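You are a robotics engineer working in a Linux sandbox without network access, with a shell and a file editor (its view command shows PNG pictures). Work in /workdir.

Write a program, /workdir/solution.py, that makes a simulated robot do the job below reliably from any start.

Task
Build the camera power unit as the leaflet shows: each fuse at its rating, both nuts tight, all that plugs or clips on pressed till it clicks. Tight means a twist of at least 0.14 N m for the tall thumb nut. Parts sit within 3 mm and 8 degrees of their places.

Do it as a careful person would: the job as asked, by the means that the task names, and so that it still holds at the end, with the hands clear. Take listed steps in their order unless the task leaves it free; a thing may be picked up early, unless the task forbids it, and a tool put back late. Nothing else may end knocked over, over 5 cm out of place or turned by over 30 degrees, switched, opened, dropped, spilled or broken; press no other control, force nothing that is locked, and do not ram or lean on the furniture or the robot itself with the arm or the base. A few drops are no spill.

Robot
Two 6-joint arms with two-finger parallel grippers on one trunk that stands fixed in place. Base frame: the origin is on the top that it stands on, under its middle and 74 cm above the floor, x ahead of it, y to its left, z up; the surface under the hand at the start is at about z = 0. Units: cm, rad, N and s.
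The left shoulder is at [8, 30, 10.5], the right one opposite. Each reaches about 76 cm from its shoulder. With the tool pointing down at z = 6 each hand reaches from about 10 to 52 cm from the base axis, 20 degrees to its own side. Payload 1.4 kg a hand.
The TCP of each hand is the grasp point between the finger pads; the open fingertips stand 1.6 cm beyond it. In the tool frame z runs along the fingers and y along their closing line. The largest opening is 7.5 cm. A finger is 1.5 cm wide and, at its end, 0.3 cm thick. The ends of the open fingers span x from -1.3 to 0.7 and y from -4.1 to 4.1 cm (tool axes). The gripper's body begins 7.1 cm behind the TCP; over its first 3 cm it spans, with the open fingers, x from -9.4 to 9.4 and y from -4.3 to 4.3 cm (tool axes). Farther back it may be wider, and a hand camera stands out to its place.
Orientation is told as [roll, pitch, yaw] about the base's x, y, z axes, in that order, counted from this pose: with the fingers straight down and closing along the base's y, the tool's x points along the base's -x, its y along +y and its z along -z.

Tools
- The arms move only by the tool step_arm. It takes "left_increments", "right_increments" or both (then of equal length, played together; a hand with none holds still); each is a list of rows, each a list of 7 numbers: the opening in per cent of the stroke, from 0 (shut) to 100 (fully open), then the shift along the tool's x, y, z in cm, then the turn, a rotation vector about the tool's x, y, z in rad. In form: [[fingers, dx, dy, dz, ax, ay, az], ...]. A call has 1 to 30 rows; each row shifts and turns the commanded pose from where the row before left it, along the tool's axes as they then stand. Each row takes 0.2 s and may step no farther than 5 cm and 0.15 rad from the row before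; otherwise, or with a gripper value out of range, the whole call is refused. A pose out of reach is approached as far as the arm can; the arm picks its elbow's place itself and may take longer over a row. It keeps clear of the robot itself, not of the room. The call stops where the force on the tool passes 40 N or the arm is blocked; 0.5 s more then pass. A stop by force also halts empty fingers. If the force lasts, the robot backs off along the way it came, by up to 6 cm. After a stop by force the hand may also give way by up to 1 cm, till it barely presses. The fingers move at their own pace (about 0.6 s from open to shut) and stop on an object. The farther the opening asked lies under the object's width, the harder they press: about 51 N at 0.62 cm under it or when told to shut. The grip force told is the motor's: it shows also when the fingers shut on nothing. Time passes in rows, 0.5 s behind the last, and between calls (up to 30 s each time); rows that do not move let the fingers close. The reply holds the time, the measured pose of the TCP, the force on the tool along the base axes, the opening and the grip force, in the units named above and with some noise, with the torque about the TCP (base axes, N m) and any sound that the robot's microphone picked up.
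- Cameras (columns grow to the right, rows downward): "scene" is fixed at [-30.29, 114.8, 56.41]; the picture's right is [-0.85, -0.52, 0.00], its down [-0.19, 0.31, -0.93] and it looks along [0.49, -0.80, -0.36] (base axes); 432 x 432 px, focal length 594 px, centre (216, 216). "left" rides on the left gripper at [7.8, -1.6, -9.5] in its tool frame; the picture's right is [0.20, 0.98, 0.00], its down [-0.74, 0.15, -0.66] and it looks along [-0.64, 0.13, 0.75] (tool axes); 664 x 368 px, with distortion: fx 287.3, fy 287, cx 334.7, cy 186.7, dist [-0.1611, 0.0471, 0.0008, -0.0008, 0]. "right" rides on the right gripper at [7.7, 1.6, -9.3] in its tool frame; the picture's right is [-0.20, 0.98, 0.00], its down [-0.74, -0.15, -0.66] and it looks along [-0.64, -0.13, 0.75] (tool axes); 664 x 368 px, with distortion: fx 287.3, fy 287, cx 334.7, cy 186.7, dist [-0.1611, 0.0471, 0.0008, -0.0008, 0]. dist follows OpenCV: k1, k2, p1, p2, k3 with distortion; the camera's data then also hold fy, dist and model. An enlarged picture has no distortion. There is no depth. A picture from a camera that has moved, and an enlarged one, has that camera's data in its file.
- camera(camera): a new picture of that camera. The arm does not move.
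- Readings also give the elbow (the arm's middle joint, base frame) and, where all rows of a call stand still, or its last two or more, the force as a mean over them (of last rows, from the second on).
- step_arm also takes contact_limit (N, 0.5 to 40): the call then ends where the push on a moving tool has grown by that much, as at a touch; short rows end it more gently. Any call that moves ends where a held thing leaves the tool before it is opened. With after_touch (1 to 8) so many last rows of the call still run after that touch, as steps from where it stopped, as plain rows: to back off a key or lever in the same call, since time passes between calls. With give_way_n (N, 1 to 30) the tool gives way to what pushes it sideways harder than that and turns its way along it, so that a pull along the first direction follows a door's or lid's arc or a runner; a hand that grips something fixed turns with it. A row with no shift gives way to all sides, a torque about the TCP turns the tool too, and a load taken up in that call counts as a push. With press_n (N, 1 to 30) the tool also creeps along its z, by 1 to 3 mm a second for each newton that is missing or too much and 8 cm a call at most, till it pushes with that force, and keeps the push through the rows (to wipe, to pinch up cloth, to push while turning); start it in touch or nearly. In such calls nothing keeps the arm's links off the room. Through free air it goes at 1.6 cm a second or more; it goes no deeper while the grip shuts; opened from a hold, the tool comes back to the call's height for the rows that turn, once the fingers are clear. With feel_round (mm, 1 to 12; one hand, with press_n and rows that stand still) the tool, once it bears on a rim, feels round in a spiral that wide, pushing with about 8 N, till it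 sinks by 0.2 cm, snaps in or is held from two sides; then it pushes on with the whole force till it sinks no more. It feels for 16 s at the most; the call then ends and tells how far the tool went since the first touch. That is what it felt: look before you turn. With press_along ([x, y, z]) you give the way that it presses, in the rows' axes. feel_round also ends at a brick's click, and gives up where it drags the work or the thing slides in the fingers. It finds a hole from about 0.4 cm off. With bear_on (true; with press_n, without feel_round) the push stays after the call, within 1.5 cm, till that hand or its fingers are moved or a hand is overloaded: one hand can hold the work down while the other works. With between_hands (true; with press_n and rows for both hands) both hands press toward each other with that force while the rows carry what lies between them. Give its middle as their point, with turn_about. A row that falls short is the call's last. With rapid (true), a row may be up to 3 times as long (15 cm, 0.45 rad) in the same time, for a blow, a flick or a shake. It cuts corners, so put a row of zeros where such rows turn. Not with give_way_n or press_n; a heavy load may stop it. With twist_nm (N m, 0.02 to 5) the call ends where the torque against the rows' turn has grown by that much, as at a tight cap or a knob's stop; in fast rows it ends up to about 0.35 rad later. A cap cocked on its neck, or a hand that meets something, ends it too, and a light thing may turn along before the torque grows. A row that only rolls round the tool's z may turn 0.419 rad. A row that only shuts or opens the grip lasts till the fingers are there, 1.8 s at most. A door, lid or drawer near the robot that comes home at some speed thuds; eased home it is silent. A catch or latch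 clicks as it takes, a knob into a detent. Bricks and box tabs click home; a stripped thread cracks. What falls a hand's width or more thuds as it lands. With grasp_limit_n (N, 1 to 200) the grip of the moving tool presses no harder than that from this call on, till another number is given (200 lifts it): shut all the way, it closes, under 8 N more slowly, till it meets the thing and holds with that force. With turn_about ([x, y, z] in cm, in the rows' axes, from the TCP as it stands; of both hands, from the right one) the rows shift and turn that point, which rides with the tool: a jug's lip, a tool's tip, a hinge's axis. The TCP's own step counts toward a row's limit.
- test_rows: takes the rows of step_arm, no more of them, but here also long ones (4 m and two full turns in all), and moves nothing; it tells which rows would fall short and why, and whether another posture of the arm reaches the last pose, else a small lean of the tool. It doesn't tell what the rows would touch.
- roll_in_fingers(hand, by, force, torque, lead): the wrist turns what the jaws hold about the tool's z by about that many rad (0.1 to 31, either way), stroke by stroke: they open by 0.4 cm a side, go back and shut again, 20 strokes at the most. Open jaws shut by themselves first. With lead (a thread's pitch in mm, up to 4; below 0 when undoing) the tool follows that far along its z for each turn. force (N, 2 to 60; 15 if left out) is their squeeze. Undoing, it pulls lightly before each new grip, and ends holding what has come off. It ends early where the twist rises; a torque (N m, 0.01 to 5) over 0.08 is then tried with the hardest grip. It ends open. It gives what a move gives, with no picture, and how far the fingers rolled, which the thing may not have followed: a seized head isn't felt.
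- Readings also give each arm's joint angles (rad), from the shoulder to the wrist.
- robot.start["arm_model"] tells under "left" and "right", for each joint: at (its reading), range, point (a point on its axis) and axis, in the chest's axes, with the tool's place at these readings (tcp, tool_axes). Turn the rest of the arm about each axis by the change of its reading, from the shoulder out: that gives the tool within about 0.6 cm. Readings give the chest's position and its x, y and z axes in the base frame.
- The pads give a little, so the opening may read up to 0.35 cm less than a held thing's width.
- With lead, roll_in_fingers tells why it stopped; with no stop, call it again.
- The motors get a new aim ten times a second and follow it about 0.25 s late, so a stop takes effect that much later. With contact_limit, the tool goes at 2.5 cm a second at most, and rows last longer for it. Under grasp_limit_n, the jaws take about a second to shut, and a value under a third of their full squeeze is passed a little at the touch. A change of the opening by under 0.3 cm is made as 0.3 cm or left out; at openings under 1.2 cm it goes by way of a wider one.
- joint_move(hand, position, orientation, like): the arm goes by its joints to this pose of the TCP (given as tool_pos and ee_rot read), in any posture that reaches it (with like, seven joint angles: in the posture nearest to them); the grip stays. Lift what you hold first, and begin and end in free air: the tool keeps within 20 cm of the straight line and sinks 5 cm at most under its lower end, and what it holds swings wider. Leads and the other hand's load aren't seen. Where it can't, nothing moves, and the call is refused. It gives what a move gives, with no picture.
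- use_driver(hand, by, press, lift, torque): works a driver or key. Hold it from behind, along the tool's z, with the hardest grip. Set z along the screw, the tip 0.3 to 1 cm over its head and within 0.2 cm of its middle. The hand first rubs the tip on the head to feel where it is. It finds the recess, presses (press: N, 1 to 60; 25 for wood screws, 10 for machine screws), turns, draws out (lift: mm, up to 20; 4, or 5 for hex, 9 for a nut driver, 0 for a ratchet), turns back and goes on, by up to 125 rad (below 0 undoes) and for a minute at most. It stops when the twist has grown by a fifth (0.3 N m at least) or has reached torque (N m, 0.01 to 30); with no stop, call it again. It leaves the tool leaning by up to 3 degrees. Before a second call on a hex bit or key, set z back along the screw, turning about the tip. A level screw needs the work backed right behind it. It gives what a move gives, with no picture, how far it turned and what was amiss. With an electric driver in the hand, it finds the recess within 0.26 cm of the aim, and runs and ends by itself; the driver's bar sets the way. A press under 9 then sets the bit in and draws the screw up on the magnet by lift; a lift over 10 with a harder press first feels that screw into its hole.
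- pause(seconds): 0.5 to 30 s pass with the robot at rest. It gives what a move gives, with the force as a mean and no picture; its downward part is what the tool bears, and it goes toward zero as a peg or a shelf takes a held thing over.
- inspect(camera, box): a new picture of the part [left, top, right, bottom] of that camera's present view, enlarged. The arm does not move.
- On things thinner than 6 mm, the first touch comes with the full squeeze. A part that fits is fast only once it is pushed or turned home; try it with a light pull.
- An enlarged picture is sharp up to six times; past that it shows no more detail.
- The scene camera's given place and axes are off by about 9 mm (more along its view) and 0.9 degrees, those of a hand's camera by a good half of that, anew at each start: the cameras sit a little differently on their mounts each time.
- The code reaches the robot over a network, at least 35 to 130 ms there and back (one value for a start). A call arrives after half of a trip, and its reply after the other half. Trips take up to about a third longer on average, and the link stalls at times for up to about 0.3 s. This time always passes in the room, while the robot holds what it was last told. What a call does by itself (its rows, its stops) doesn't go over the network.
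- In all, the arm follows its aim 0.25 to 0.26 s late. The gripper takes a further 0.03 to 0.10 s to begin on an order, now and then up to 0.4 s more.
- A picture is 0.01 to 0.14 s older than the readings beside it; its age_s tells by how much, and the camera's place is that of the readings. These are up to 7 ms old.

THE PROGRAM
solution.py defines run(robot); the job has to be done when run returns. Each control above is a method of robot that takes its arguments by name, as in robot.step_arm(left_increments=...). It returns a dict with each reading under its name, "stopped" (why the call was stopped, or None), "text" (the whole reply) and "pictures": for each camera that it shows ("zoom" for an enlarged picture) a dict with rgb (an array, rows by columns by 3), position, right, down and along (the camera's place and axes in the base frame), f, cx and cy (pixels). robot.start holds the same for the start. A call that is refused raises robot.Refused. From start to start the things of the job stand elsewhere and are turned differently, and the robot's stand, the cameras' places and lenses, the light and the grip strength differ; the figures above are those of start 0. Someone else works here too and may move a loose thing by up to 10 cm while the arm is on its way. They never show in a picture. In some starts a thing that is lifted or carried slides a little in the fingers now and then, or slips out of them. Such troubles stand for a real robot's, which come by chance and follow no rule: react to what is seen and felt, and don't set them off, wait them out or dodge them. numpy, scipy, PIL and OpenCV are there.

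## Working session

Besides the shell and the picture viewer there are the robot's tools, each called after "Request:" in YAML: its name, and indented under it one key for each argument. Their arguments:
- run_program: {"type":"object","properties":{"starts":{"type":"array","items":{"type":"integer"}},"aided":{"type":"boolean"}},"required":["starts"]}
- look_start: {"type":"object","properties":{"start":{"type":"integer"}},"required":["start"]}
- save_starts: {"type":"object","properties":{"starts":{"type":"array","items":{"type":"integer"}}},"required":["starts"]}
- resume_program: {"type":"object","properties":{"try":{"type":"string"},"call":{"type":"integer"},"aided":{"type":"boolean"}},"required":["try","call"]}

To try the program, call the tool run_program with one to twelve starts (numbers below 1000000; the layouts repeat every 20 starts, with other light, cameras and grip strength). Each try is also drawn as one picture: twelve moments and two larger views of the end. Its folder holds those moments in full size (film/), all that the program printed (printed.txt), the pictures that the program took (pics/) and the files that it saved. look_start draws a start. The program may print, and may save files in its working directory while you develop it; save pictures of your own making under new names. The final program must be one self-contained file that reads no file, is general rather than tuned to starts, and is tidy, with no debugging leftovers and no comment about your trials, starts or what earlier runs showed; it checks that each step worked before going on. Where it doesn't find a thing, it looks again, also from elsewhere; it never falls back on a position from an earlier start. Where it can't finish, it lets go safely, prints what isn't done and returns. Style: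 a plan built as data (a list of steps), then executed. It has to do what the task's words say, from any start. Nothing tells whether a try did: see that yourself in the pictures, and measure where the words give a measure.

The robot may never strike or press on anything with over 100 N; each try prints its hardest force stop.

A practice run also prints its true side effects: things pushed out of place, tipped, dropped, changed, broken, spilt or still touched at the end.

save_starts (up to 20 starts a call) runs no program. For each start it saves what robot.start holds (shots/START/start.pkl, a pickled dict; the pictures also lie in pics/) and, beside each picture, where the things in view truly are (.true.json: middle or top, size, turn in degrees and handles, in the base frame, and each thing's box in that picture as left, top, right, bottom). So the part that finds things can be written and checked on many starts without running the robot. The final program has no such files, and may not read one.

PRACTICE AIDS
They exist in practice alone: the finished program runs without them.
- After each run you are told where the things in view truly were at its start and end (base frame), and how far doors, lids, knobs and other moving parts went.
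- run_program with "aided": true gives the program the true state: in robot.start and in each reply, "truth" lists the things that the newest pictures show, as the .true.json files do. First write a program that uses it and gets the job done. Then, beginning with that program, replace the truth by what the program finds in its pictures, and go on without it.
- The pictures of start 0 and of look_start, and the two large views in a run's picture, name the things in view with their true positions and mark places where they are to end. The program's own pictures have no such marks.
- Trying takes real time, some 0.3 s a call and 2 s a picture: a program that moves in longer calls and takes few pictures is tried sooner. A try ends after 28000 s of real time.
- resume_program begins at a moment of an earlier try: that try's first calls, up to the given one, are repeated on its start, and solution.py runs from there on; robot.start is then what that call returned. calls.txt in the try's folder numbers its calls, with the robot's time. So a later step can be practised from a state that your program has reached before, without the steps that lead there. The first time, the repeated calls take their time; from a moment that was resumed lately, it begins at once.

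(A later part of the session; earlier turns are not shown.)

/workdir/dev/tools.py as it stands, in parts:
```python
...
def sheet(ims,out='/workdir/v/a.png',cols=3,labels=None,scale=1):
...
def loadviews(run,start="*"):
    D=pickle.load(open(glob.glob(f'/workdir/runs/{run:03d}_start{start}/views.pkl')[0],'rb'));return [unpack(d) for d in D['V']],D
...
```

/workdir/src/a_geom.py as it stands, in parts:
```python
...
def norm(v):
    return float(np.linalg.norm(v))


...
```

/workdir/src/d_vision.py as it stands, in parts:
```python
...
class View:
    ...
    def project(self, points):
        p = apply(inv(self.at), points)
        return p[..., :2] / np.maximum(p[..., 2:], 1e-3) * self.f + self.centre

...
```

```bash
cd /workdir && cat src/f_move.py src/g_scene.py dev/tools.py dev/t_collect.py dev/build.py dev/sol.py
```

```text
UPPER_LINK, FORE_LINK, WRIST_LINK = (Body([prism(WHITE, rect(w, w), -3.5, length + 3.5)])
                                     for w, length in ((8, UPPER_ARM), (8, FOREARM), (8, WRIST)))


class Arm:
    """One arm with its hand and camera. Poses are true ones, in the frame of the bench."""

    def __init__(self, robot, scene, side):
        self.robot, self.scene, self.side, self.other = robot, scene, side, None
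        start = robot.start
        model = start["arm_model"][side]
        self.foot = shift(np.array(start["chest position"]) + np.array(model["point"][0]) * (1, 1, 0))
        ranges = np.array(model["range"])[[0, 1, 3, 4, 5, 6]] - np.array([0, 0, 0, 0, math.pi / 2, 0])[:, None]
        ranges[0] = -2.3, 2.3
        self.low, self.high = ranges.T
        self.take(start)
        self.aim, self.opening, self.load, self.drift = forward(self.q)[0], 100.0, None, EYE
        self.lens = {key: start["pictures"][side][key] for key in ("f", "fy", "cx", "cy", "dist")}
        mount = inv(self.foot @ self.aim) @ camera_pose(start["pictures"][side])
        self.linkage = Linkage(shift(-31, -3, 0) @ self.foot, mount)
        pixels = start["pictures"][side]["rgb"].reshape(-1, 3) + 1.0
        self.white = np.median(unit(pixels[pixels.min(1) > np.percentile(pixels.min(1), 80)]), 0)

    # ---- state

    def take(self, reply):
        read = pose(tool_turn(*reply[self.side + "_ee_rot"]), reply[self.side + "_tool_pos"])
        self.q, self.gap = backward(inv(self.foot) @ read), reply[self.side + "_finger_gap"]
        self.reply = reply
        return reply

    @property
    def tool(self):
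        return self.drift @ self.linkage.tools(self.q)

    @property
    def camera(self):
        return self.tool @ self.linkage.mount()

    def hand_solid(self, with_camera=True):
        return hand(round(max(self.gap, 0), 1), with_camera), self.tool

    def solids(self):
        joints = self.linkage.shape(self.q)[1]
        links = [(link, pose(turn_onto(Z, unit(b - a)), a))
                 for link, a, b in zip((UPPER_LINK, FORE_LINK, WRIST_LINK), joints[1:], joints[2:])]
        return [self.hand_solid(), *links] + ([(self.load.body, self.tool @ self.load.at)] if self.load else [])

    # ---- where it can be

    def reaches(self, q, margin=0.06):
        return ((q > self.low + margin) & (q < self.high - margin)).all(-1)

    def link_points(self, joints):
        share = np.linspace(0.2, 1, 5)[:, None]
        return np.concatenate([joints[:, None, 2] * (1 - share) + joints[:, None, 3] * share, joints[:, None, 4]], 1)

    def free(self, q, room=2.0):
        """For many joint angles: whether the arm and its load are well clear of everything there."""
        ok, relief = self.reaches(q, 0.02), self.scene.relief()
        tools, joints = self.linkage.shape(q[ok])
        points, levels = hand_points(self.opening / 100 * STROKE if self.load is None else self.gap), np.maximum(HAND_LEVELS + 2, 6)
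        if self.load:
            points = np.vstack([points, apply(self.load.at, self.load.points)])
            levels = np.r_[levels, np.full(len(self.load.points), 6)]
        points, links = carried(tools, points), self.link_points(joints)
        clear = relief.clear(points, levels) & relief.clear(links, -1)
        for body, at in self.other.solids():
            for some, margin in ((points[:, ::3], room), (links, room + 4)):
                if clear.any():
                    gap = body.clearance(apply(inv(at), some[clear].reshape(-1, 3)), margin)
                    clear[clear] = gap.reshape(clear.sum(), -1).min(1) >= margin
        ok[ok] = clear
        return ok

    def stride(self, a, b):
        """Roughly how far the hand goes from one posture to another."""
        return np.linalg.norm((b - a) * (36, 34, 34, 26, 20, 13), axis=-1)

    def route(self, goal, room):
        """Postures that lead to the goal on straight, free lines."""
        def open_way(a, b):
            return self.free(np.linspace(a, b, int(self.stride(a, b) / 1.2) + 3)[1:], room).all()

        start = np.clip(self.q, self.low + 0.03, self.high - 0.03)
        if open_way(start, goal):
            return [goal]
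        for width in (0.15, 0.3, 0.6):
            lift = RANDOM.uniform(0, 1.5 * width, (40, 1, 1)) * (0, -1, 0, 0, 0, 0)
            share = RANDOM.uniform(0, 0.5, (40, 1, 1)) * np.array([[1], [-1]]) + [[0], [1]]
            vias = start + (goal - start) * share + lift + RANDOM.normal(0, width / 2, (40, 1, 6))
            vias = np.clip(vias, self.low + 0.08, self.high - 0.08)
            vias = vias[self.free(vias.reshape(-1, 6), room).reshape(-1, 2).all(1)]
            for a, b in sorted(vias, key=lambda v: self.stride(start, v[0]) + self.stride(*v) + self.stride(v[1], goal)):
                if open_way(start, a) and open_way(a, b) and open_way(b, goal):
                    return [a, b, goal]
        raise Trouble(f"no free way for the {self.side} arm")

    # ---- moving

    def command(self, aims, **options):
        """Lead the motors' aim through these poses. True if nothing stopped them."""
        for first in range(0, len(aims), 30):
            chain = [self.aim, *aims[first:first + 30]]
            rows = [[self.opening, *map(float, step_between(a, b))] for a, b in zip(chain, chain[1:])]
            reply = self.take(self.robot.step_arm(**{self.side + "_increments": rows}, **options))
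            if reply["stopped"] or "out of reach" in reply["text"]:
                self.aim = forward(self.q)[0]
                return False
            self.aim = chain[-1]
        return True

    def travel(self, goal, room=2.0, pace=1.0):
        """Go through free air to these joint angles."""
        postures, here = [], backward(self.aim)
        for via in self.route(goal, room):
            fine = forward(np.linspace(here, via, 12))[0]
            most = np.max([np.abs(small_steps(np.linalg.inv(fine[:-1]) @ fine[1:])).max(0)], 0) * 11
            count = int(max(norm(most[:3]) / 4.2, norm(most[3:]) / 0.135, np.abs(via - here).max() / 0.15) / pace) + 1
            shares = np.r_[np.arange(1, count), count - 0.3, count] / count
            postures += list(here + (via - here) * shares[:, None])
            here = via
        self.drift = EYE
        if not self.command(forward(np.array(postures))[0]):
            raise Trouble(f"the {self.side} arm was stopped on its way: {self.reply['stopped']}")
        self.aim = nudged(self.aim, 0.2 * step_between(self.aim, forward(self.q)[0]))

    def slide(self, target, pace=2.0, **options):
        """Move the tool straight by what it lacks to the target, pace cm a row."""
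        lack = forward(self.linkage.joints(inv(self.drift) @ target))[0]
        read = forward(self.q)[0]
        end = pose(lack[:3, :3] @ read[:3, :3].T @ self.aim[:3, :3], self.aim[:3, 3] + lack[:3, 3] - read[:3, 3])
        step = step_between(self.aim, end)
        return self.command(between(self.aim, end, int(max(norm(step[:3]) / pace, norm(step[3:]) / 0.1)) + 1), **options)

    def open_to(self, gap, **options):
        self.opening = float(np.clip(gap / STROKE * 100, 0, 100))
        return self.command([self.aim], **options)

    # ---- looking

    def vantages(self, targets, near, far, count=3000):
        """Free postures that look down on some of the targets; their cameras and which targets each one sees."""
        rise, bearing = np.arcsin(RANDOM.uniform(0.55, 1, count)), RANDOM.uniform(0, 2 * math.pi, count)
        toward = -np.c_[np.cos(rise) * np.cos(bearing), np.cos(rise) * np.sin(bearing), np.sin(rise)]
        ray = unit(np.c_[RANDOM.uniform(-0.45, 0.45, count), RANDOM.uniform(-0.45, -0.15, count), np.ones(count)])

        def frames(z, hint):
            x = unit(np.cross(hint, z))
            return np.stack([x, np.cross(z, x), z], -1)

        turns = frames(toward, RANDOM.normal(size=(count, 3))) @ frames(ray, Y).transpose(0, 2, 1)
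        aimed = targets[RANDOM.integers(len(targets), size=count)]
        cameras = poses(turns, aimed - toward * RANDOM.uniform(near, far, (count, 1)))
        q = self.linkage.joints(cameras @ inv(self.linkage.mount()))
        keep = self.reaches(q, 0.1)
        keep[keep] = self.free(q[keep], 3.0)
        return q[keep], cameras[keep], self.sees(cameras[keep], targets)

    def sees(self, cameras, targets):
        local = carried(np.linalg.inv(cameras), targets)
        u, v = np.moveaxis(local[..., :2] / np.maximum(local[..., 2:], 1e-3), -1, 0)
        seen = (np.abs(u) < 1.0) & (v > -0.58) & (v < -0.12 + 0.9 * np.maximum(np.abs(u) - 0.55, 0))
        camera, target = np.nonzero(seen)
        seen[seen] = self.scene.relief().in_sight(cameras[camera, :3, 3], targets[target] + 0.3 * Z)
        return seen

    def look(self, target=None, radius=None):
        """The whole picture, or an enlarged one of a ball round the target."""
        if target is None:
            picture = self.robot.camera(camera=self.side)["pictures"][self.side]
        else:
            lens = self.lens
            matrix = np.array([[lens["f"], 0, lens["cx"]], [0, lens["fy"], lens["cy"]], [0, 0, 1]])
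            local = apply(inv(self.camera), target)
            ball = local + radius * np.vstack([np.eye(3), -np.eye(3)])
            pixels = cv2.projectPoints(ball, np.zeros(3), np.zeros(3), matrix, np.array(lens["dist"], float))[0][:, 0]
            half = np.array([332, 184]) * np.clip(np.ptp(pixels, axis=0).max() / 368, 1 / 6, 1)
            middle = np.clip(pixels.mean(0), half, (664, 368) - half)
            box = [int(x) for x in np.r_[middle - half, middle + half]]
            picture = self.robot.inspect(camera=self.side, box=box)["pictures"]["zoom"]
        self.q = backward(inv(self.foot) @ camera_pose(picture) @ inv(self.linkage.given_mount))
        view = View(picture, self.camera, self.white.mean() / self.white)
        view.arm, view.q, view.own = self, self.q, [self.hand_solid(False), *self.other.solids()]
        return view

    def expose(self, view):
        """Bring a view to the brightness of the models, and learn the camera's colour cast from what is grey."""
        pixels = RANDOM.uniform(0, view.size - 1, (500, 2))
        pixels = pixels[view.holds(pixels)]
        _, normal, colour, which = cast([(BENCH, EYE), (TABLE, EYE), (SCENERY, EYE), *self.scene.solids(), *view.own],
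                                        view.eye, view.rays(pixels))
        seen, known = view.colours(pixels) + 1, (which >= 0) & (which < 2) & (normal[:, 2] > 0.9)
        grey = known & (np.ptp(colour, axis=1) < 6) & (colour[:, 0] > 150) & (seen.max(1) < 250)
        if grey.sum() > 40:
            tint = np.median(seen[grey] / seen[grey].mean(1, keepdims=True), 0) ** 0.5
            self.white, view.rgb = self.white * tint, view.rgb / np.float32(tint)
        if known.sum() > 20:
            view.rgb *= np.float32(np.percentile(colour[known].sum(1) / seen[known].sum(1), 40))

    def anchor(self, view, spread=None):
        """Find the bench in a view, and so where its camera truly stands. True if it was found."""
        self.expose(view)
        spread = self.linkage.camera_spread(view.q) * 4 if spread is None else spread
        found = fit([view], BENCH, EYE, spread, [(TABLE, EYE), *self.scene.solids(), *view.own], 500)
        view.found = found
        if found.support < 0.22 or found.count < 80:
            return False
        view.at = inv(found.at) @ view.at
        self.linkage.saw_bench(view.q, view.at, found.spread)
        self.drift = view.at @ inv(self.linkage.tools(view.q) @ self.linkage.mount())
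        return True

    def find_fingers(self):
        """See where the camera sits with respect to the fingers."""
        view = self.look(apply(self.tool, -0.5 * Z), 3.2)
        self.expose(view)
        body, mount = Body(finger_pieces(self.gap, FINGER[:3])), self.linkage.mount()
        view.at, to_tool = mount, adjoint(mount)
        spread = to_tool @ self.linkage.spread[18:, 18:] @ to_tool.T * 2 + self.linkage.PLAY
        found = max((fit([view], body, EYE, spread) for _ in range(3)), key=lambda f: f.support)
        view.found = found
        if found.support > 0.3:
            self.linkage.saw_fingers(inv(found.at) @ mount, found.spread)
        return view
# ======================================================================== what is known of the scene


class Scene:
    def __init__(self):
        self.things, self.fixed, self.reliefs = [], Relief([(BENCH, EYE), (SCENERY, EYE)]), {}

    def solids(self, without=None):
        return [(t.body, t.at) for t in self.things if t.at is not None and t is not without]

    def relief(self, without=None):
        solids = self.solids(without)
        key = b"".join(at.tobytes() for _, at in solids)
        if key not in self.reliefs:
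            self.reliefs = dict(list(self.reliefs.items())[-1:] + [(key, Relief(solids, self.fixed))])
        return self.reliefs[key]


def find_bench(arm):
    """Find the chassis by its green board, from a posture that is safe wherever it stands."""
    inward = -np.sign(arm.foot[1, 3])
    for x, y, yaw in ((23, 13, 0.6), (20, 11, 0.3), (26, 15, 0.9), (19, 16, 0.7)):
        goal = backward(inv(arm.foot) @ pose(tool_turn(0, -0.1, inward * yaw), (x, -inward * y, 17)))
        if not arm.command(forward(np.linspace(backward(arm.aim), goal, 12)[1:])[0]):
            continue
        view = arm.look()
        rgb = cv2.GaussianBlur(view.rgb, (0, 0), 1.5) + 8
        green = (rgb[..., 1] > 1.3 * rgb[..., 0]) & (rgb[..., 1] > 1.15 * rgb[..., 2]) & (view.valid > 0)
        count, labels, stats, _ = cv2.connectedComponentsWithStats(green.astype(np.uint8))
        if count < 2:
            continue
        spots = view.on_level(np.argwhere(labels == 1 + stats[1:, 4].argmax())[:, ::-1], PCB_TOP)
        (u, v), sides, turn = cv2.minAreaRect(np.float32(spots[:, :2]))
        if not 90 < sides[0] * sides[1] < 230:
            continue
        middle = np.array([-3.5, 3.3, PCB_TOP])
        guess = pose(rot(Z * math.radians((turn + 45) % 90 - 45)), (u, v, PCB_TOP)) @ shift(-middle)
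        arm.expose(view.moved(inv(guess)))
        ray = turn_onto(Z, unit(view.eye - middle))
        spread = spread_of(EYE, (0.45, 0.45, 1.3), 0.05, middle, ray)
        found = max((fit([view], BENCH, EYE, spread, [(TABLE, EYE)], 500) for _ in range(5)), key=lambda f: f.support)
        view.found = found
        if found.support > 0.25:
            arm.linkage.foot = inv(guess) @ arm.linkage.foot
            arm.linkage.saw_bench(view.q, view.moved(inv(found.at)).at, found.spread)
            return view
    raise Trouble("the chassis was not found")
from sol import *
def campose(c):
    u,_,v=np.linalg.svd(np.c_[c['right'],c['down'],c['along']]);return pose(u@v,c['position'])
def draw(view,items,scene=(),scale=1,count=1500):
    im=np.clip(view.rgb,0,255).astype('u1')
    im=cv2.resize(im,None,fx=scale,fy=scale,interpolation=cv2.INTER_CUBIC)
    for i,(body,at) in enumerate(items):
        e=Edges(view,body,at,list(scene)+[x for j,x in enumerate(items) if j!=i],count)
        for p in (e.pixels+0.5)*scale-0.5:
            u,v=np.rint(p).astype(int)
            if 0<=v<im.shape[0] and 0<=u<im.shape[1]: im[v,u]=(255,0,255)
            if scale>=2: im[v:v+2,u:u+2]=(255,0,255)
    return im[::-1,::-1].copy()
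def sheet(ims,out='/workdir/v/a.png',cols=3,labels=None,scale=1):
    if scale!=1: ims=[cv2.resize(i,None,fx=scale,fy=scale,interpolation=cv2.INTER_AREA) for i in ims]
    h=max(i.shape[0] for i in ims);w=max(i.shape[1] for i in ims)
    W=np.zeros((h*((len(ims)+cols-1)//cols),w*cols,3),'u1')
    for j,i in enumerate(ims):
        y,x=j//cols*h,j%cols*w
        W[y:y+i.shape[0],x:x+i.shape[1]]=i
        if labels: cv2.putText(W,str(labels[j]),(x+3,y+14),0,0.45,(255,255,0))
    cv2.imwrite(out,W[...,::-1])
def calibrate(make,P,obs,free=None,iters=4,prior=0.3,count=700,wide=(2.5,1.5,1,0.7),verbose=True):
    """obs: list of dict(view, at, spread, scene). Joint fit of the model's numbers and the poses."""
    P=dict(P);P0=dict(P);free=free or list(P)
    for it in range(iters):
        body=make(P)
        dE=[]
        for k in free:
            b2=make({**P,k:P[k]+1e-3})
            dE.append((np.array([(q.corners[a],q.corners[b]) for p,q in zip(body.pieces,b2.pieces) for a,b,_,_ in p.edges])-body.ends)/1e-3)
        dE=np.array(dE);G=[]
        for o in obs:
            f=fit([o['view']],body,o['at'],o['spread'],o.get('scene',()));o['at']=f.at;o['support']=f.support
            o['spread']=spread_of(f.at,0.05,0.005,body.middle)
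            e=Edges(o['view'],body,f.at,o.get('scene',()),count)
            if len(e.points)<10 or f.support<0.12: continue
            d=dE[:,e.edge];d=d[:,:,0]*(1-e.share[:,None])+d[:,:,1]*e.share[:,None]
            G.append((o,np.c_[(d*e.gradient).sum(2).T,e.jacobian],*e.search(1)))
        n=len(free);x=np.zeros(n+6*len(G));off=np.array([P[k]-P0[k] for k in free])
        for w in (wide if it<iters-1 else (1,0.7,0.6,0.6)):
          for _ in range(2):
            H=np.zeros((len(x),len(x)));g=np.zeros(len(x));H[:n,:n]=np.eye(n)/prior**2;g[:n]=-(off+x[:n])/prior**2;rs=[]
            for i,(o,Jm,rating,place) in enumerate(G):
                ix=np.r_[:n,n+6*i:n+6*i+6]
                miss=place-(Jm@x[ix])[:,None];near=rating*np.exp(-miss**2/2/w**2);t=near.sum(1);wt=t/(t+.15)
                r=(near*miss).sum(1)/(t+1e-9)
                H[np.ix_(ix,ix)]+=(Jm.T*wt)@Jm;g[ix]+=Jm.T@(wt*r);rs.append(np.sqrt((wt*r*r).sum()/wt.sum()))
                H[ix[n:],ix[n:]]+=1
            x+=np.linalg.solve(H,g)
        for i,k in enumerate(free): P[k]+=x[i]
        for i,(o,*_) in enumerate(G): o['at']=nudged(o['at'],x[n+6*i:n+6*i+6])
        if verbose: print('iter',it,'rms',np.mean(rs).round(3),'support',np.round([o['support'] for o in obs],2))
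    sd=np.sqrt(np.diag(np.linalg.inv(H)))[:n]
    if verbose: print('  '.join(f'{k}={P[k]:.3f}({s*1000:.0f})' for k,s in zip(free,sd)))
    return P
def loadpic(f):
    c=json.load(open(f[:-4]+'.json'));c['rgb']=cv2.imread(f)[...,::-1].copy();return c
def calibrate2(make,P,groups,free=None,iters=4,prior=0.1,count=700,wide=(2.5,1.5,1,0.7),pose_sd=(1,1,1,.2,.2,.2),pace=1):
    """groups: list of dict(at, obs=[dict(view,arg,scene)]); one pose per group; make(P,arg)."""
    P=dict(P);P0=dict(P);free=free or list(P)
    for g in groups: g['at0']=g['at']
    for it in range(iters):
        cache={};G=[];last=it>=iters-2
        for gi,g in enumerate(groups):
          for o in g['obs']:
            a=o.get('arg')
            if a not in cache:
                body=make(P,a);dE=[]
                for k in free:
                    b2=make({**P,k:P[k]+1e-3},a)
                    dE.append((np.array([(q.corners[i],q.corners[j]) for p,q in zip(body.pieces,b2.pieces) for i,j,_,_ in p.edges])-body.ends)/1e-3)
                cache[a]=body,np.array(dE)
            body,dE=cache[a]
            e=Edges(o['view'],body,g['at'],o.get('scene',()),count)
            if len(e.points)<10: continue
            d=dE[:,e.edge];d=d[:,:,0]*(1-e.share[:,None])+d[:,:,1]*e.share[:,None]
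            G.append((gi,np.c_[(d*e.gradient).sum(2).T,e.jacobian],*e.search(1 if last else pace)))
        n=len(free);x=np.zeros(n+6*len(groups));off=np.r_[[P[k]-P0[k] for k in free],np.concatenate([step_between(g['at0'],g['at']) for g in groups])]
        pr=1/np.r_[np.full(n,prior),np.concatenate([g.get('sd',pose_sd) for g in groups])]**2
        for w in (wide if not last else (1.5,1,0.7,0.6)):
          for _ in range(2):
            H=np.diag(pr);gr=-(off+x)*pr;rs=[];su=[]
            for i,Jm,rating,place in G:
                ix=np.r_[:n,n+6*i:n+6*i+6]
                miss=place-(Jm@x[ix])[:,None];near=rating*np.exp(-miss**2/2/w**2);t=near.sum(1);wt=t/(t+.15)/(w/0.6)**2*0.3
                r=(near*miss).sum(1)/(t+1e-9)
                H[np.ix_(ix,ix)]+=(Jm.T*wt)@Jm;gr[ix]+=Jm.T@(wt*r);rs.append(np.sqrt((wt*r*r).sum()/(wt.sum()+1e-9)));su.append((rating*np.exp(-miss**2/2)).max(1).mean())
            x+=np.linalg.solve(H,gr)
        for i,k in enumerate(free): P[k]+=x[i]
        for i,g in enumerate(groups): g['at']=nudged(g['at'],x[n+6*i:n+6*i+6])
    print('rms',np.mean(rs).round(3),'support',np.round(su,2))
    sd=np.sqrt(np.diag(np.linalg.inv(H)))[:n]
    print('  '.join(f'{k}={P[k]:.3f}({s*1000:.0f})' for k,s in zip(free,sd)))
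    return P
class NS:
    def __init__(s,P): s.__dict__.update(P)
def unpack(d):
    v=View.__new__(View);v.__dict__.update(d);v.rgb=d['rgb'].astype(np.float32)/0.8
    v.valid=np.unpackbits(d['valid'])[:v.rgb.shape[0]*v.rgb.shape[1]].reshape(v.rgb.shape[:2]);return v
def loadviews(run,start="*"):
    D=pickle.load(open(glob.glob(f'/workdir/runs/{run:03d}_start{start}/views.pkl')[0],'rb'));return [unpack(d) for d in D['V']],D
import glob
def topdown(v,x0,x1,y0,y1,z,s=30,grid=1):
    xs=np.arange(x1,x0,-1/s);ys=np.arange(y1,y0,-1/s)
    P=np.stack([*np.meshgrid(xs,ys,indexing='ij'),np.full((len(xs),len(ys)),z)],-1)
    px=v.project(P);im=np.clip(v.colours(px)*0.85,0,255).astype('u1').copy()
    im[v.holds(px.reshape(-1,2)).reshape(im.shape[:2])==0]=0
    for x in np.arange(np.ceil(x0),x1,grid):
        r=min(int((x1-x)*s),im.shape[0]-1);im[r,::4]=(255,255,0);cv2.putText(im,f'{x:g}',(0,r),0,0.35,(255,0,255))
    for y in np.arange(np.ceil(y0),y1,grid):
        c=int((y1-y)*s);im[::4,min(c,im.shape[1]-1)]=(255,255,0);cv2.putText(im,f'{y:g}',(c,im.shape[0]-3),0,0.35,(255,0,255))
    return im
import pickle,time
np.set_printoptions(precision=3,suppress=True,linewidth=200)
def pack(v,tag):
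    d={k:x for k,x in v.__dict__.items() if k not in('arm','own','found','rgb','valid')}
    d.update(side=v.arm.side,gap=v.arm.gap,tag=tag,rgb=np.clip(v.rgb*0.8,0,255).astype('u1'),valid=np.packbits(v.valid),other=(v.arm.other.q,v.arm.other.gap))
    return d
def run(robot):
    scene=Scene();L,R=Arm(robot,scene,'left'),Arm(robot,scene,'right');L.other,R.other=R,L
    V=[];t0=time.time();truth={}
    def note(r):
        for t in r.get('truth',[]): truth[(t['name'],tuple(t['centre']))]=t
    note(robot.start)
    cam=robot.camera
    class Rb:
        def __getattr__(s,k): return getattr(robot,k)
        def camera(s,**k):
            r=robot.camera(**k);note(r);return r
    L.robot=R.robot=Rb()
    try:
      for a in (L,R):
        v=find_bench(a);V.append(pack(v,'bench'));print(a.side,v.found.support,v.found.count,a.linkage.foot[:3,3],time.time()-t0)
      base=L.linkage.foot@inv(L.foot);scene.fixed.add(TRUNK,base)
      park={a.side:a.q.copy() for a in (L,R)}
      for a in (L,R):
        o=a.other;q=park[o.side].copy();q[0]=-0.3*np.sign(q[0]);q[1]-=0.3;o.travel(q)
        seen=[]
        for i in range(6):
            q,c,s=a.vantages(np.array([[-3.,3,2]]),20,28);q=q[s[:,0]]
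            seen.append(a.q);m=np.min([a.stride(q,x) for x in seen],0).clip(0,30)-0.4*a.stride(q,a.q)
            a.travel(q[m.argmax()]);v=a.look();b=a.camera;ok=a.anchor(v);V.append(pack(v,'cal'))
            print(a.side,len(q),ok,round(v.found.support,2),v.found.count,step_between(b,v.at),'lag',step_between(a.aim,forward(a.q)[0]),round(time.time()-t0))
            if i in(3,5):
                v=a.find_fingers();V.append(pack(v,'fingers'));print('fingers',v.found.support,step_between(EYE,v.found.at))
        print(a.linkage.errors)
      cx=np.mean([inv(nudged(a.linkage.foot,a.linkage.errors[:6])@inv(a.foot))[:3,3] for a in (L,R)],0);print('chassis',cx)
      cx=np.array([min((26.5,31.5,36.5),key=lambda x:abs(x-cx[0])),min((-2,3,8),key=lambda x:abs(x-cx[1])),0])
      class Th: pass
      for a in (L,R):
        o=a.other;q=park[o.side].copy();q[0]=-0.3*np.sign(q[0]);q[1]-=0.3;o.travel(q)
        sg=1 if a is L else -1
        for p in ((-2,sg*24,1),(10,sg*24,1),(-15,sg*14,0),(8,sg*38,0)):
            q,c,s=a.vantages(np.array([p],float),22,28);q=q[s[:,0]&(a.linkage.tools(q)[:,2,3]>11)]
            if len(q)==0: continue
            a.travel(q[a.stride(q,a.q).argmin()]);v=a.look();b=a.camera;ok=a.anchor(v);V.append(pack(v,'wide'));print(ok,round(v.found.support,2),v.found.count,step_between(b,v.at))
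            scene.things=[]
            for (n,c),t in truth.items():
                if n in('orange t-shirt','blue job board','power unit chassis','power unit leaflet'): continue
                th=Th();th.name=n;th.size=t['size'];w=max(t['size']);th.body=Body([prism(DARK,ring(w/2,n=8),0,t['foot_top_z'][1]) if w<6 else prism(DARK,rect(t['size'][0],max(t['size'][1],2.9)),0,t['foot_top_z'][1])])
                th.at=pose(rot(Z*math.radians(t['yaw'])),(np.array(c)-cx)*(1,1,0));th.c=np.array(c)-cx;th.t=t;scene.things.append(th)
        for p in ([(-3.5,y,1.4) for y in (20.5,30)]+[(9.5,17,1.5)] if a is L else [(-1,-20,1.4),(-1,-29,1.4)])+[(5.8,sg*5+5.7,2.2),(5,-4,2.2),(-5,-3,2.6)]:
            p=np.array(p,float);dirs=[]
            for i in range(2):
                q,c,s=a.vantages(p[None],15,20,5000);q,c=q[s[:,0]],c[s[:,0]]
                if len(q)==0: break
                d=unit(c[:,:3,3]-p);m=-0.01*a.stride(q,a.q)+(np.min([np.arccos((d@x).clip(-1,1)) for x in dirs],0) if dirs else d[:,2])
                k=m.argmax();dirs.append(d[k]);a.travel(q[k]);v=a.look();b=a.camera;ok=a.anchor(v);V.append(pack(v,'wide'));print(ok,round(v.found.support,2),v.found.count,step_between(b,v.at))
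                v=a.look(p,5 if abs(p[1])>15 else 2.5);a.expose(v);V.append(pack(v,'holder'))
        for th in list(scene.things):
            left=any(k in th.name for k in('module','nut','blade','terminal'))
            if left!=(a is L): continue
            r=max(th.size)*0.62+0.3;dirs=[];top=th.c*(1,1,0)+Z*th.t['foot_top_z'][1]
            for i in range(NV if 'blade' not in th.name else 1):
                q,c,s=a.vantages(top[None],13+r,19+r,5000);q,c=q[s[:,0]],c[s[:,0]]
                if len(q)==0: print('no view',th.name);break
                d=unit(c[:,:3,3]-th.c);m=-0.01*a.stride(q,a.q)+(np.min([np.arccos((d@x).clip(-1,1)) for x in dirs],0) if dirs else -0.5*d[:,2])
                k=m.argmax();dirs.append(d[k])
                try: a.travel(q[k])
                except Trouble as e: print(e);continue
                v=a.look(th.c,r);a.expose(v);d=pack(v,th.name);d['truth']=th.t;d['c']=th.c;V.append(d)
            print(th.name,round(time.time()-t0),a.reply['time_s'])
      for a in (L,R):
        o=a.other;sg=1 if a is L else -1
        for rl,pt in ((0,-1.3),(1.5,-1.3),(-1.5,-1.3),(0,-0.2)):
            q=park[o.side].copy();q[0]=-0.3*np.sign(q[0]);q[1]-=0.3;o.travel(q)
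            T=pose(tool_turn(0,pt,-sg*0.9)@rot(Z*rl),base[:3,3]+(30,sg*1,16));q=a.linkage.joints(T)
            if not a.free(q[None])[0]: print('no hand pose',q);continue
            a.travel(q);p=apply(a.tool,(0,0,-8.));dirs=[]
            for i in range(2):
                q,c,s=o.vantages(p[None],20,28,12000);q,c=q[s[:,0]],c[s[:,0]]
                if len(q)==0: print('no hand view');break
                d=unit(c[:,:3,3]-p);m=-0.002*o.stride(q,o.q)+(np.min([np.arccos((d@x).clip(-1,1)) for x in dirs],0) if dirs else np.abs(d@a.tool[:3,:2]).max(1))
                k=m.argmax();dirs.append(d[k])
                try: o.travel(q[k])
                except Trouble as e: print(e);continue
                v=o.look(p,12);V.append(pack(v,'hand'));V[-1]['tool']=a.tool
    finally:
      pickle.dump(dict(V=V,truth=truth,link={a.side:a.linkage.__dict__ for a in (L,R)}),open('views.pkl','wb'))
NV=3
import glob,sys
def source(skip=()):
    return '\n\n'.join(open(f).read() for f in sorted(glob.glob('/workdir/src/*.py')) if not any(s in f for s in skip))
if __name__=='__main__':
    extra=''.join('\n\n'+open(f).read() for f in sys.argv[1:])
    open('/workdir/solution.py','w').write(source()+extra)
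import glob as _g
for _f in sorted(_g.glob('/workdir/src/*.py')):
    exec(compile(open(_f).read(),_f,'exec'),globals())
import pickle,json,sys,time
np.set_printoptions(precision=3,suppress=True,linewidth=200)
```

```bash
cd /workdir/dev && rm -f ../v/*.png && cat > show.py <<'E'
from tools import *
for run in (11,12):
    V,D=loadviews(run)
    print(run,[(i,v.tag,tuple(v.size)) for i,v in enumerate(V) if hasattr(v,'truth')])
V,D=loadviews(12)
P=[(i,v) for i,v in enumerate(V) if hasattr(v,'truth')]
def crop(v,r=None,s=300):
    r=r or max(v.truth['size'])*0.7+0.3
    p=v.project(v.c);h=r*v.f/norm(v.eye-v.c)
    M=np.array([[-s/2/h,0,s/2+p[0]*s/2/h],[0,-s/2/h,s/2+p[1]*s/2/h]])
    return cv2.warpAffine(np.clip(v.rgb*0.9,0,255).astype('u1'),M,(s,s),flags=cv2.INTER_CUBIC)
for k in range(0,len(P),24):
    sheet([crop(v) for i,v in P[k:k+24]],f'/workdir/v/p{k//24}.png',6,[f'{i} {v.tag[:16]}' for i,v in P[k:k+24]])
print(P[0][1].truth)
E
python3 show.py
```

```text
11 [(19, 'supply module', (np.int64(664), np.int64(370))), (20, 'supply module', (np.int64(664), np.int64(370))), (21, 'supply module', (np.int64(664), np.int64(370))), (22, 'purple blade fuse', (np.int64(664), np.int64(370))), (23, 'purple blade fuse', (np.int64(664), np.int64(370))), (24, 'terminal block', (np.int64(664), np.int64(370))), (25, 'terminal block', (np.int64(664), np.int64(370))), (26, 'terminal block', (np.int64(664), np.int64(370))), (27, 'red blade fuse', (np.int64(664), np.int64(370))), (28, 'red blade fuse', (np.int64(664), np.int64(370))), (29, 'terminal block', (np.int64(664), np.int64(370))), (30, 'terminal block', (np.int64(664), np.int64(370))), (31, 'terminal block', (np.int64(664), np.int64(370))), (32, 'grey blade fuse', (np.int64(664), np.int64(370))), (33, 'grey blade fuse', (np.int64(664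), np.int64(370))), (34, 'terminal block', (np.int64(664), np.int64(370))), (35, 'terminal block', (np.int64(664), np.int64(370))), (36, 'terminal block', (np.int64(664), np.int64(370))), (37, 'orange blade fuse', (np.int64(664), np.int64(370))), (38, 'orange blade fuse', (np.int64(664), np.int64(370))), (39, 'terminal block', (np.int64(664), np.int64(370))), (40, 'terminal block', (np.int64(664), np.int64(370))), (41, 'terminal block', (np.int64(664), np.int64(370))), (42, 'tall thumb nut', (np.int64(664), np.int64(370))), (43, 'tall thumb nut', (np.int64(664), np.int64(370))), (44, 'tall thumb nut', (np.int64(664), np.int64(370))), (45, 'tall thumb nut', (np.int64(664), np.int64(370))), (46, 'tall thumb nut', (np.int64(664), np.int64(370))), (47, 'tall thumb nut', (np.int64(664), np.int64(370))), (52, 'standby block battery', (np.int64(664), np.int64(370))), (53, 'standby block battery', (np.int64(664), np.int64(370))), (54, 'standby block battery', (np.int64(664), np.int64(370))), (55, 'fuse guard', (np.int64(664), np.int64(370))), (56, 'fuse guard', (np.int64(664), np.int64(370))), (57, 'fuse guard', (np.int64(664), np.int64(370))), (58, 'plug-in relay', (np.int64(664), np.int64(370))), (59, 'plug-in relay', (np.int64(664), np.int64(370))), (60, 'plug-in relay', (np.int64(664), np.int64(370))), (61, 'round buzzer', (np.int64(664), np.int64(370))), (62, 'round buzzer', (np.int64(664), np.int64(370))), (63, 'round buzzer', (np.int64(664), np.int64(370))), (64, 'tamper contact', (np.int64(664), np.int64(370))), (65, 'tamper contact', (np.int64(664), np.int64(370))), (66, 'tamper contact', (np.int64(664), np.int64(370))), (67, 'battery clip', (np.int64(664), np.int64(370))), (68, 'battery clip', (np.int64(664), np.int64(370))), (69, 'battery clip', (np.int64(664), np.int64(370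)))]
12 [(46, 'supply module', (np.int64(664), np.int64(370))), (47, 'supply module', (np.int64(664), np.int64(370))), (48, 'supply module', (np.int64(664), np.int64(370))), (49, 'purple blade fuse', (np.int64(664), np.int64(370))), (50, 'terminal block', (np.int64(664), np.int64(370))), (51, 'terminal block', (np.int64(664), np.int64(370))), (52, 'terminal block', (np.int64(664), np.int64(370))), (53, 'red blade fuse', (np.int64(664), np.int64(370))), (54, 'terminal block', (np.int64(664), np.int64(370))), (55, 'terminal block', (np.int64(664), np.int64(370))), (56, 'terminal block', (np.int64(664), np.int64(370))), (57, 'grey blade fuse', (np.int64(664), np.int64(370))), (58, 'terminal block', (np.int64(664), np.int64(370))), (59, 'terminal block', (np.int64(664), np.int64(370))), (60, 'terminal block', (np.int64(664), np.int64(370))), (61, 'orange blade fuse', (np.int64(664), np.int64(370))), (62, 'terminal block', (np.int64(664), np.int64(370))), (63, 'terminal block', (np.int64(664), np.int64(370))), (64, 'terminal block', (np.int64(664), np.int64(370))), (65, 'tall thumb nut', (np.int64(664), np.int64(370))), (66, 'tall thumb nut', (np.int64(664), np.int64(370))), (67, 'tall thumb nut', (np.int64(664), np.int64(370))), (68, 'tall thumb nut', (np.int64(664), np.int64(370))), (69, 'tall thumb nut', (np.int64(664), np.int64(370))), (70, 'tall thumb nut', (np.int64(664), np.int64(370))), (94, 'standby block battery', (np.int64(664), np.int64(370))), (95, 'standby block battery', (np.int64(664), np.int64(370))), (96, 'standby block battery', (np.int64(664), np.int64(370))), (97, 'fuse guard', (np.int64(664), np.int64(370))), (98, 'fuse guard', (np.int64(664), np.int64(370))), (99, 'fuse guard', (np.int64(664), np.int64(370))), (100, 'plug-in relay', (np.int64(664), np.int64(370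))), (101, 'plug-in relay', (np.int64(664), np.int64(370))), (102, 'plug-in relay', (np.int64(664), np.int64(370))), (103, 'round buzzer', (np.int64(664), np.int64(370))), (104, 'round buzzer', (np.int64(664), np.int64(370))), (105, 'round buzzer', (np.int64(664), np.int64(370))), (106, 'tamper contact', (np.int64(664), np.int64(370))), (107, 'tamper contact', (np.int64(664), np.int64(370))), (108, 'tamper contact', (np.int64(664), np.int64(370))), (109, 'battery clip', (np.int64(664), np.int64(370))), (110, 'battery clip', (np.int64(664), np.int64(370))), (111, 'battery clip', (np.int64(664), np.int64(370)))]
{'name': 'supply module', 'centre': [50.1, 31.2, 2.3], 'size': [11.9, 5.1, 2.8], 'yaw': 12.0, 'tilt': 0, 'foot_top_z': [0.9, 3.7]}
```

View /workdir/v/p0.png

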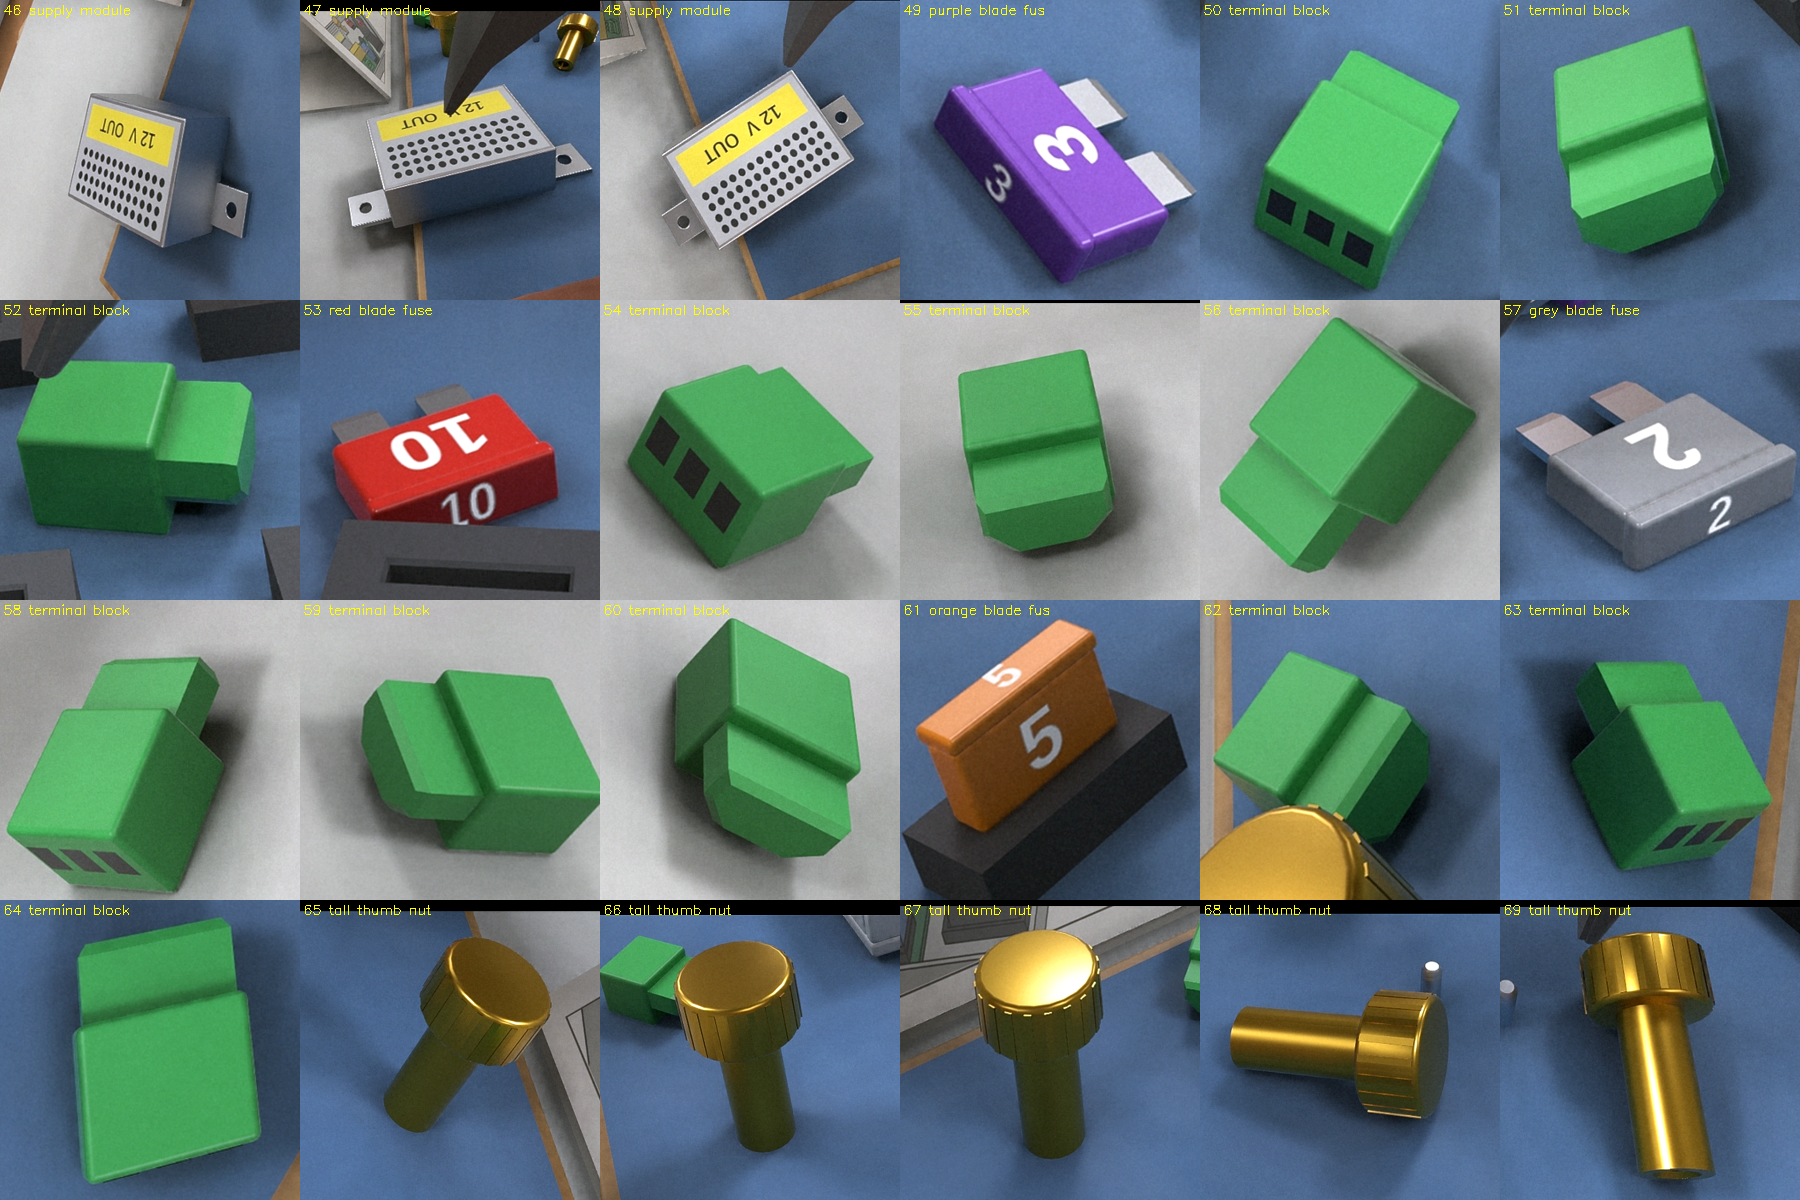

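View /workdir/v/p1.png

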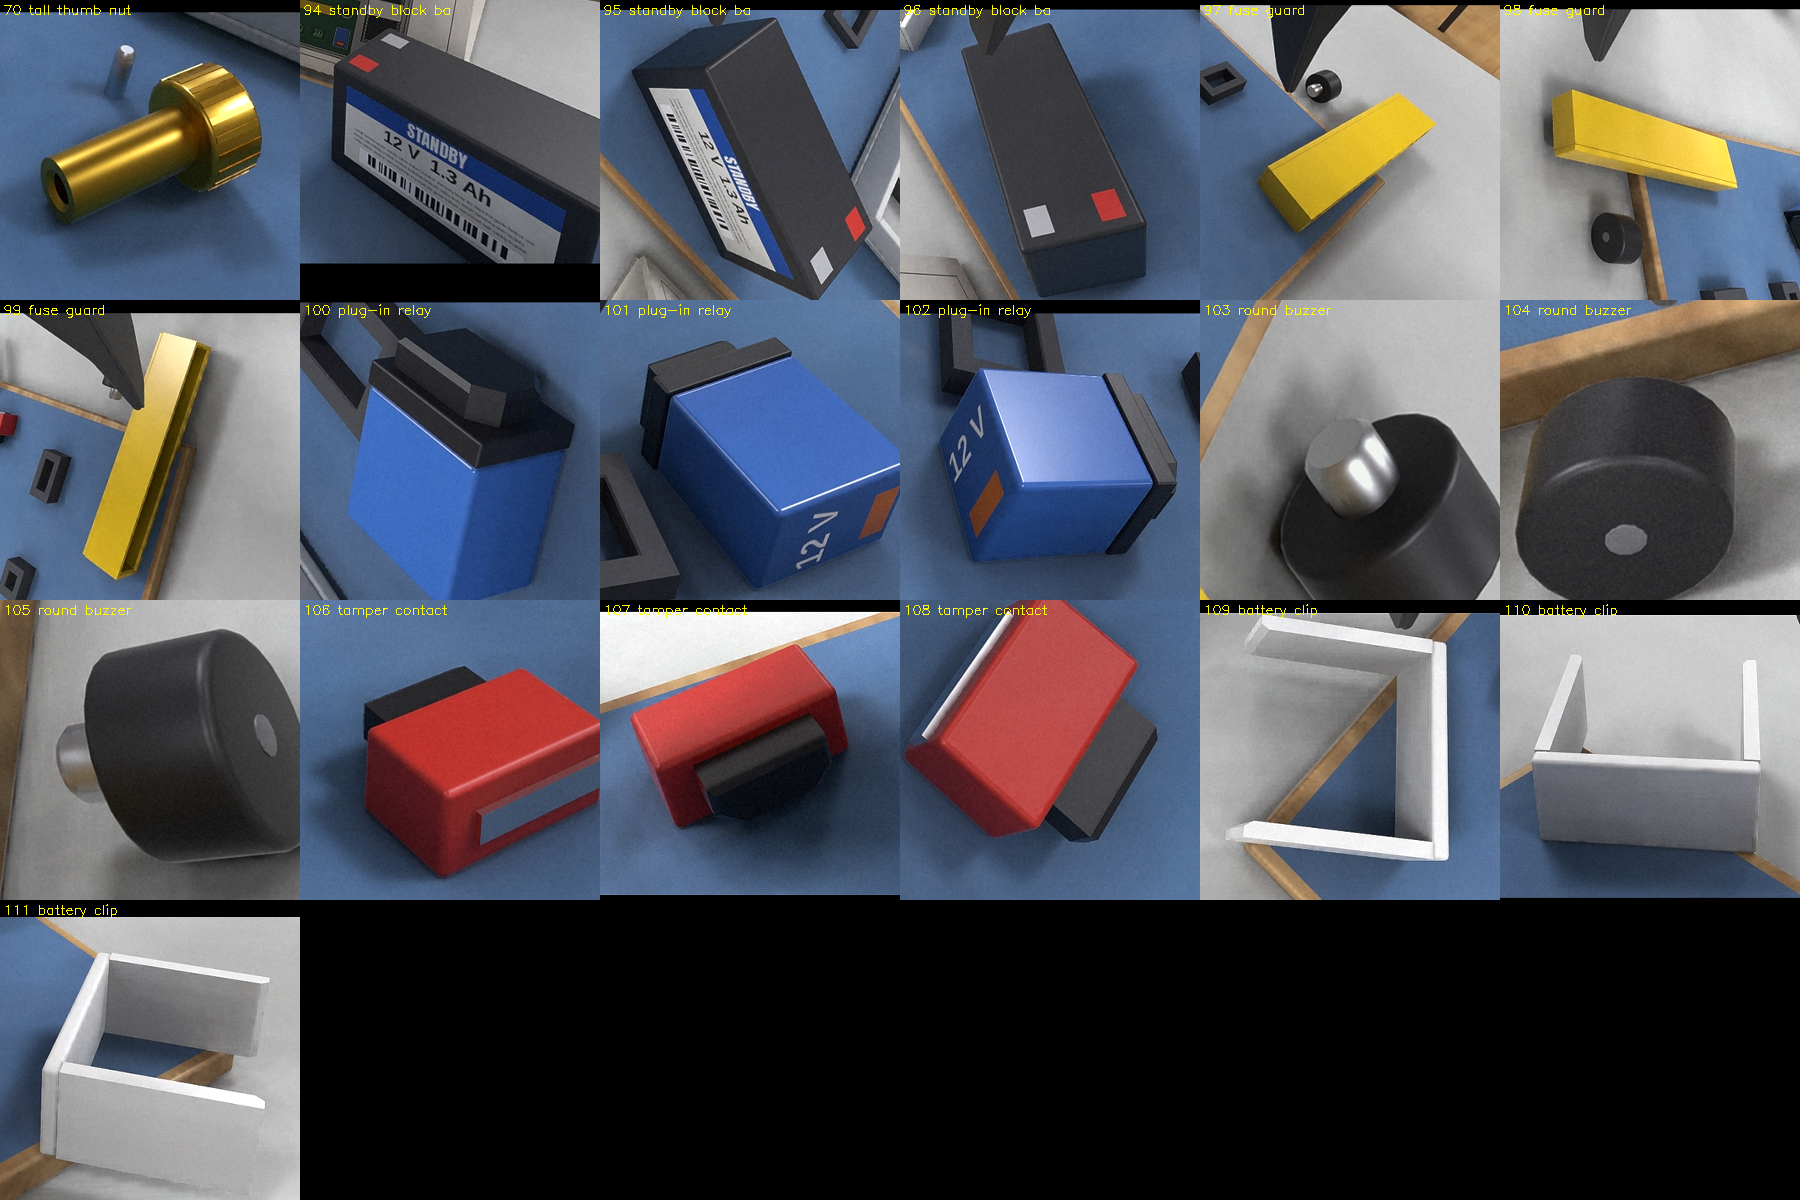

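```bash
cd /workdir/dev && rm -f ../v/*.png && cat >> tools.py <<'E'
def crop(v,c,r,s=300,im=None):
    p=v.project(c);h=r*v.f/norm(v.eye-c)
    M=np.array([[-s/2/h,0,s/2+p[0]*s/2/h],[0,-s/2/h,s/2+p[1]*s/2/h]])
    return cv2.warpAffine(np.clip(v.rgb*0.9,0,255).astype('u1') if im is None else im,M,(s,s),flags=cv2.INTER_CUBIC)
E
cat > show.py <<'E'
from tools import *
V,D=loadviews(11)
P=[(i,V[i]) for i in (19,20,21,24,25,26,29,30,31,34,35,36,39,40,41,55,56,57,58,59,60,64,65,66)]
sheet([crop(v,v.c,max(v.truth['size'])*0.75+0.4) for i,v in P],f'/workdir/v/p0.png',6,[f'{i} {v.tag[:16]}' for i,v in P])
E
python3 show.py; ls ../runs/007*/pics | head -40
```

```text
000_left.json
000_left.png
000_right.json
000_right.png
000_scene.json
000_scene.png
003_left.json
003_left.png
004_zoom.json
004_zoom.png
005_zoom.json
005_zoom.png
006_zoom.json
006_zoom.png
007_left.json
007_left.png
008_zoom.json
008_zoom.png
009_zoom.json
009_zoom.png
010_zoom.json
010_zoom.png
015_right.json
015_right.png
016_zoom.json
016_zoom.png
017_zoom.json
017_zoom.png
018_zoom.json
018_zoom.png
```

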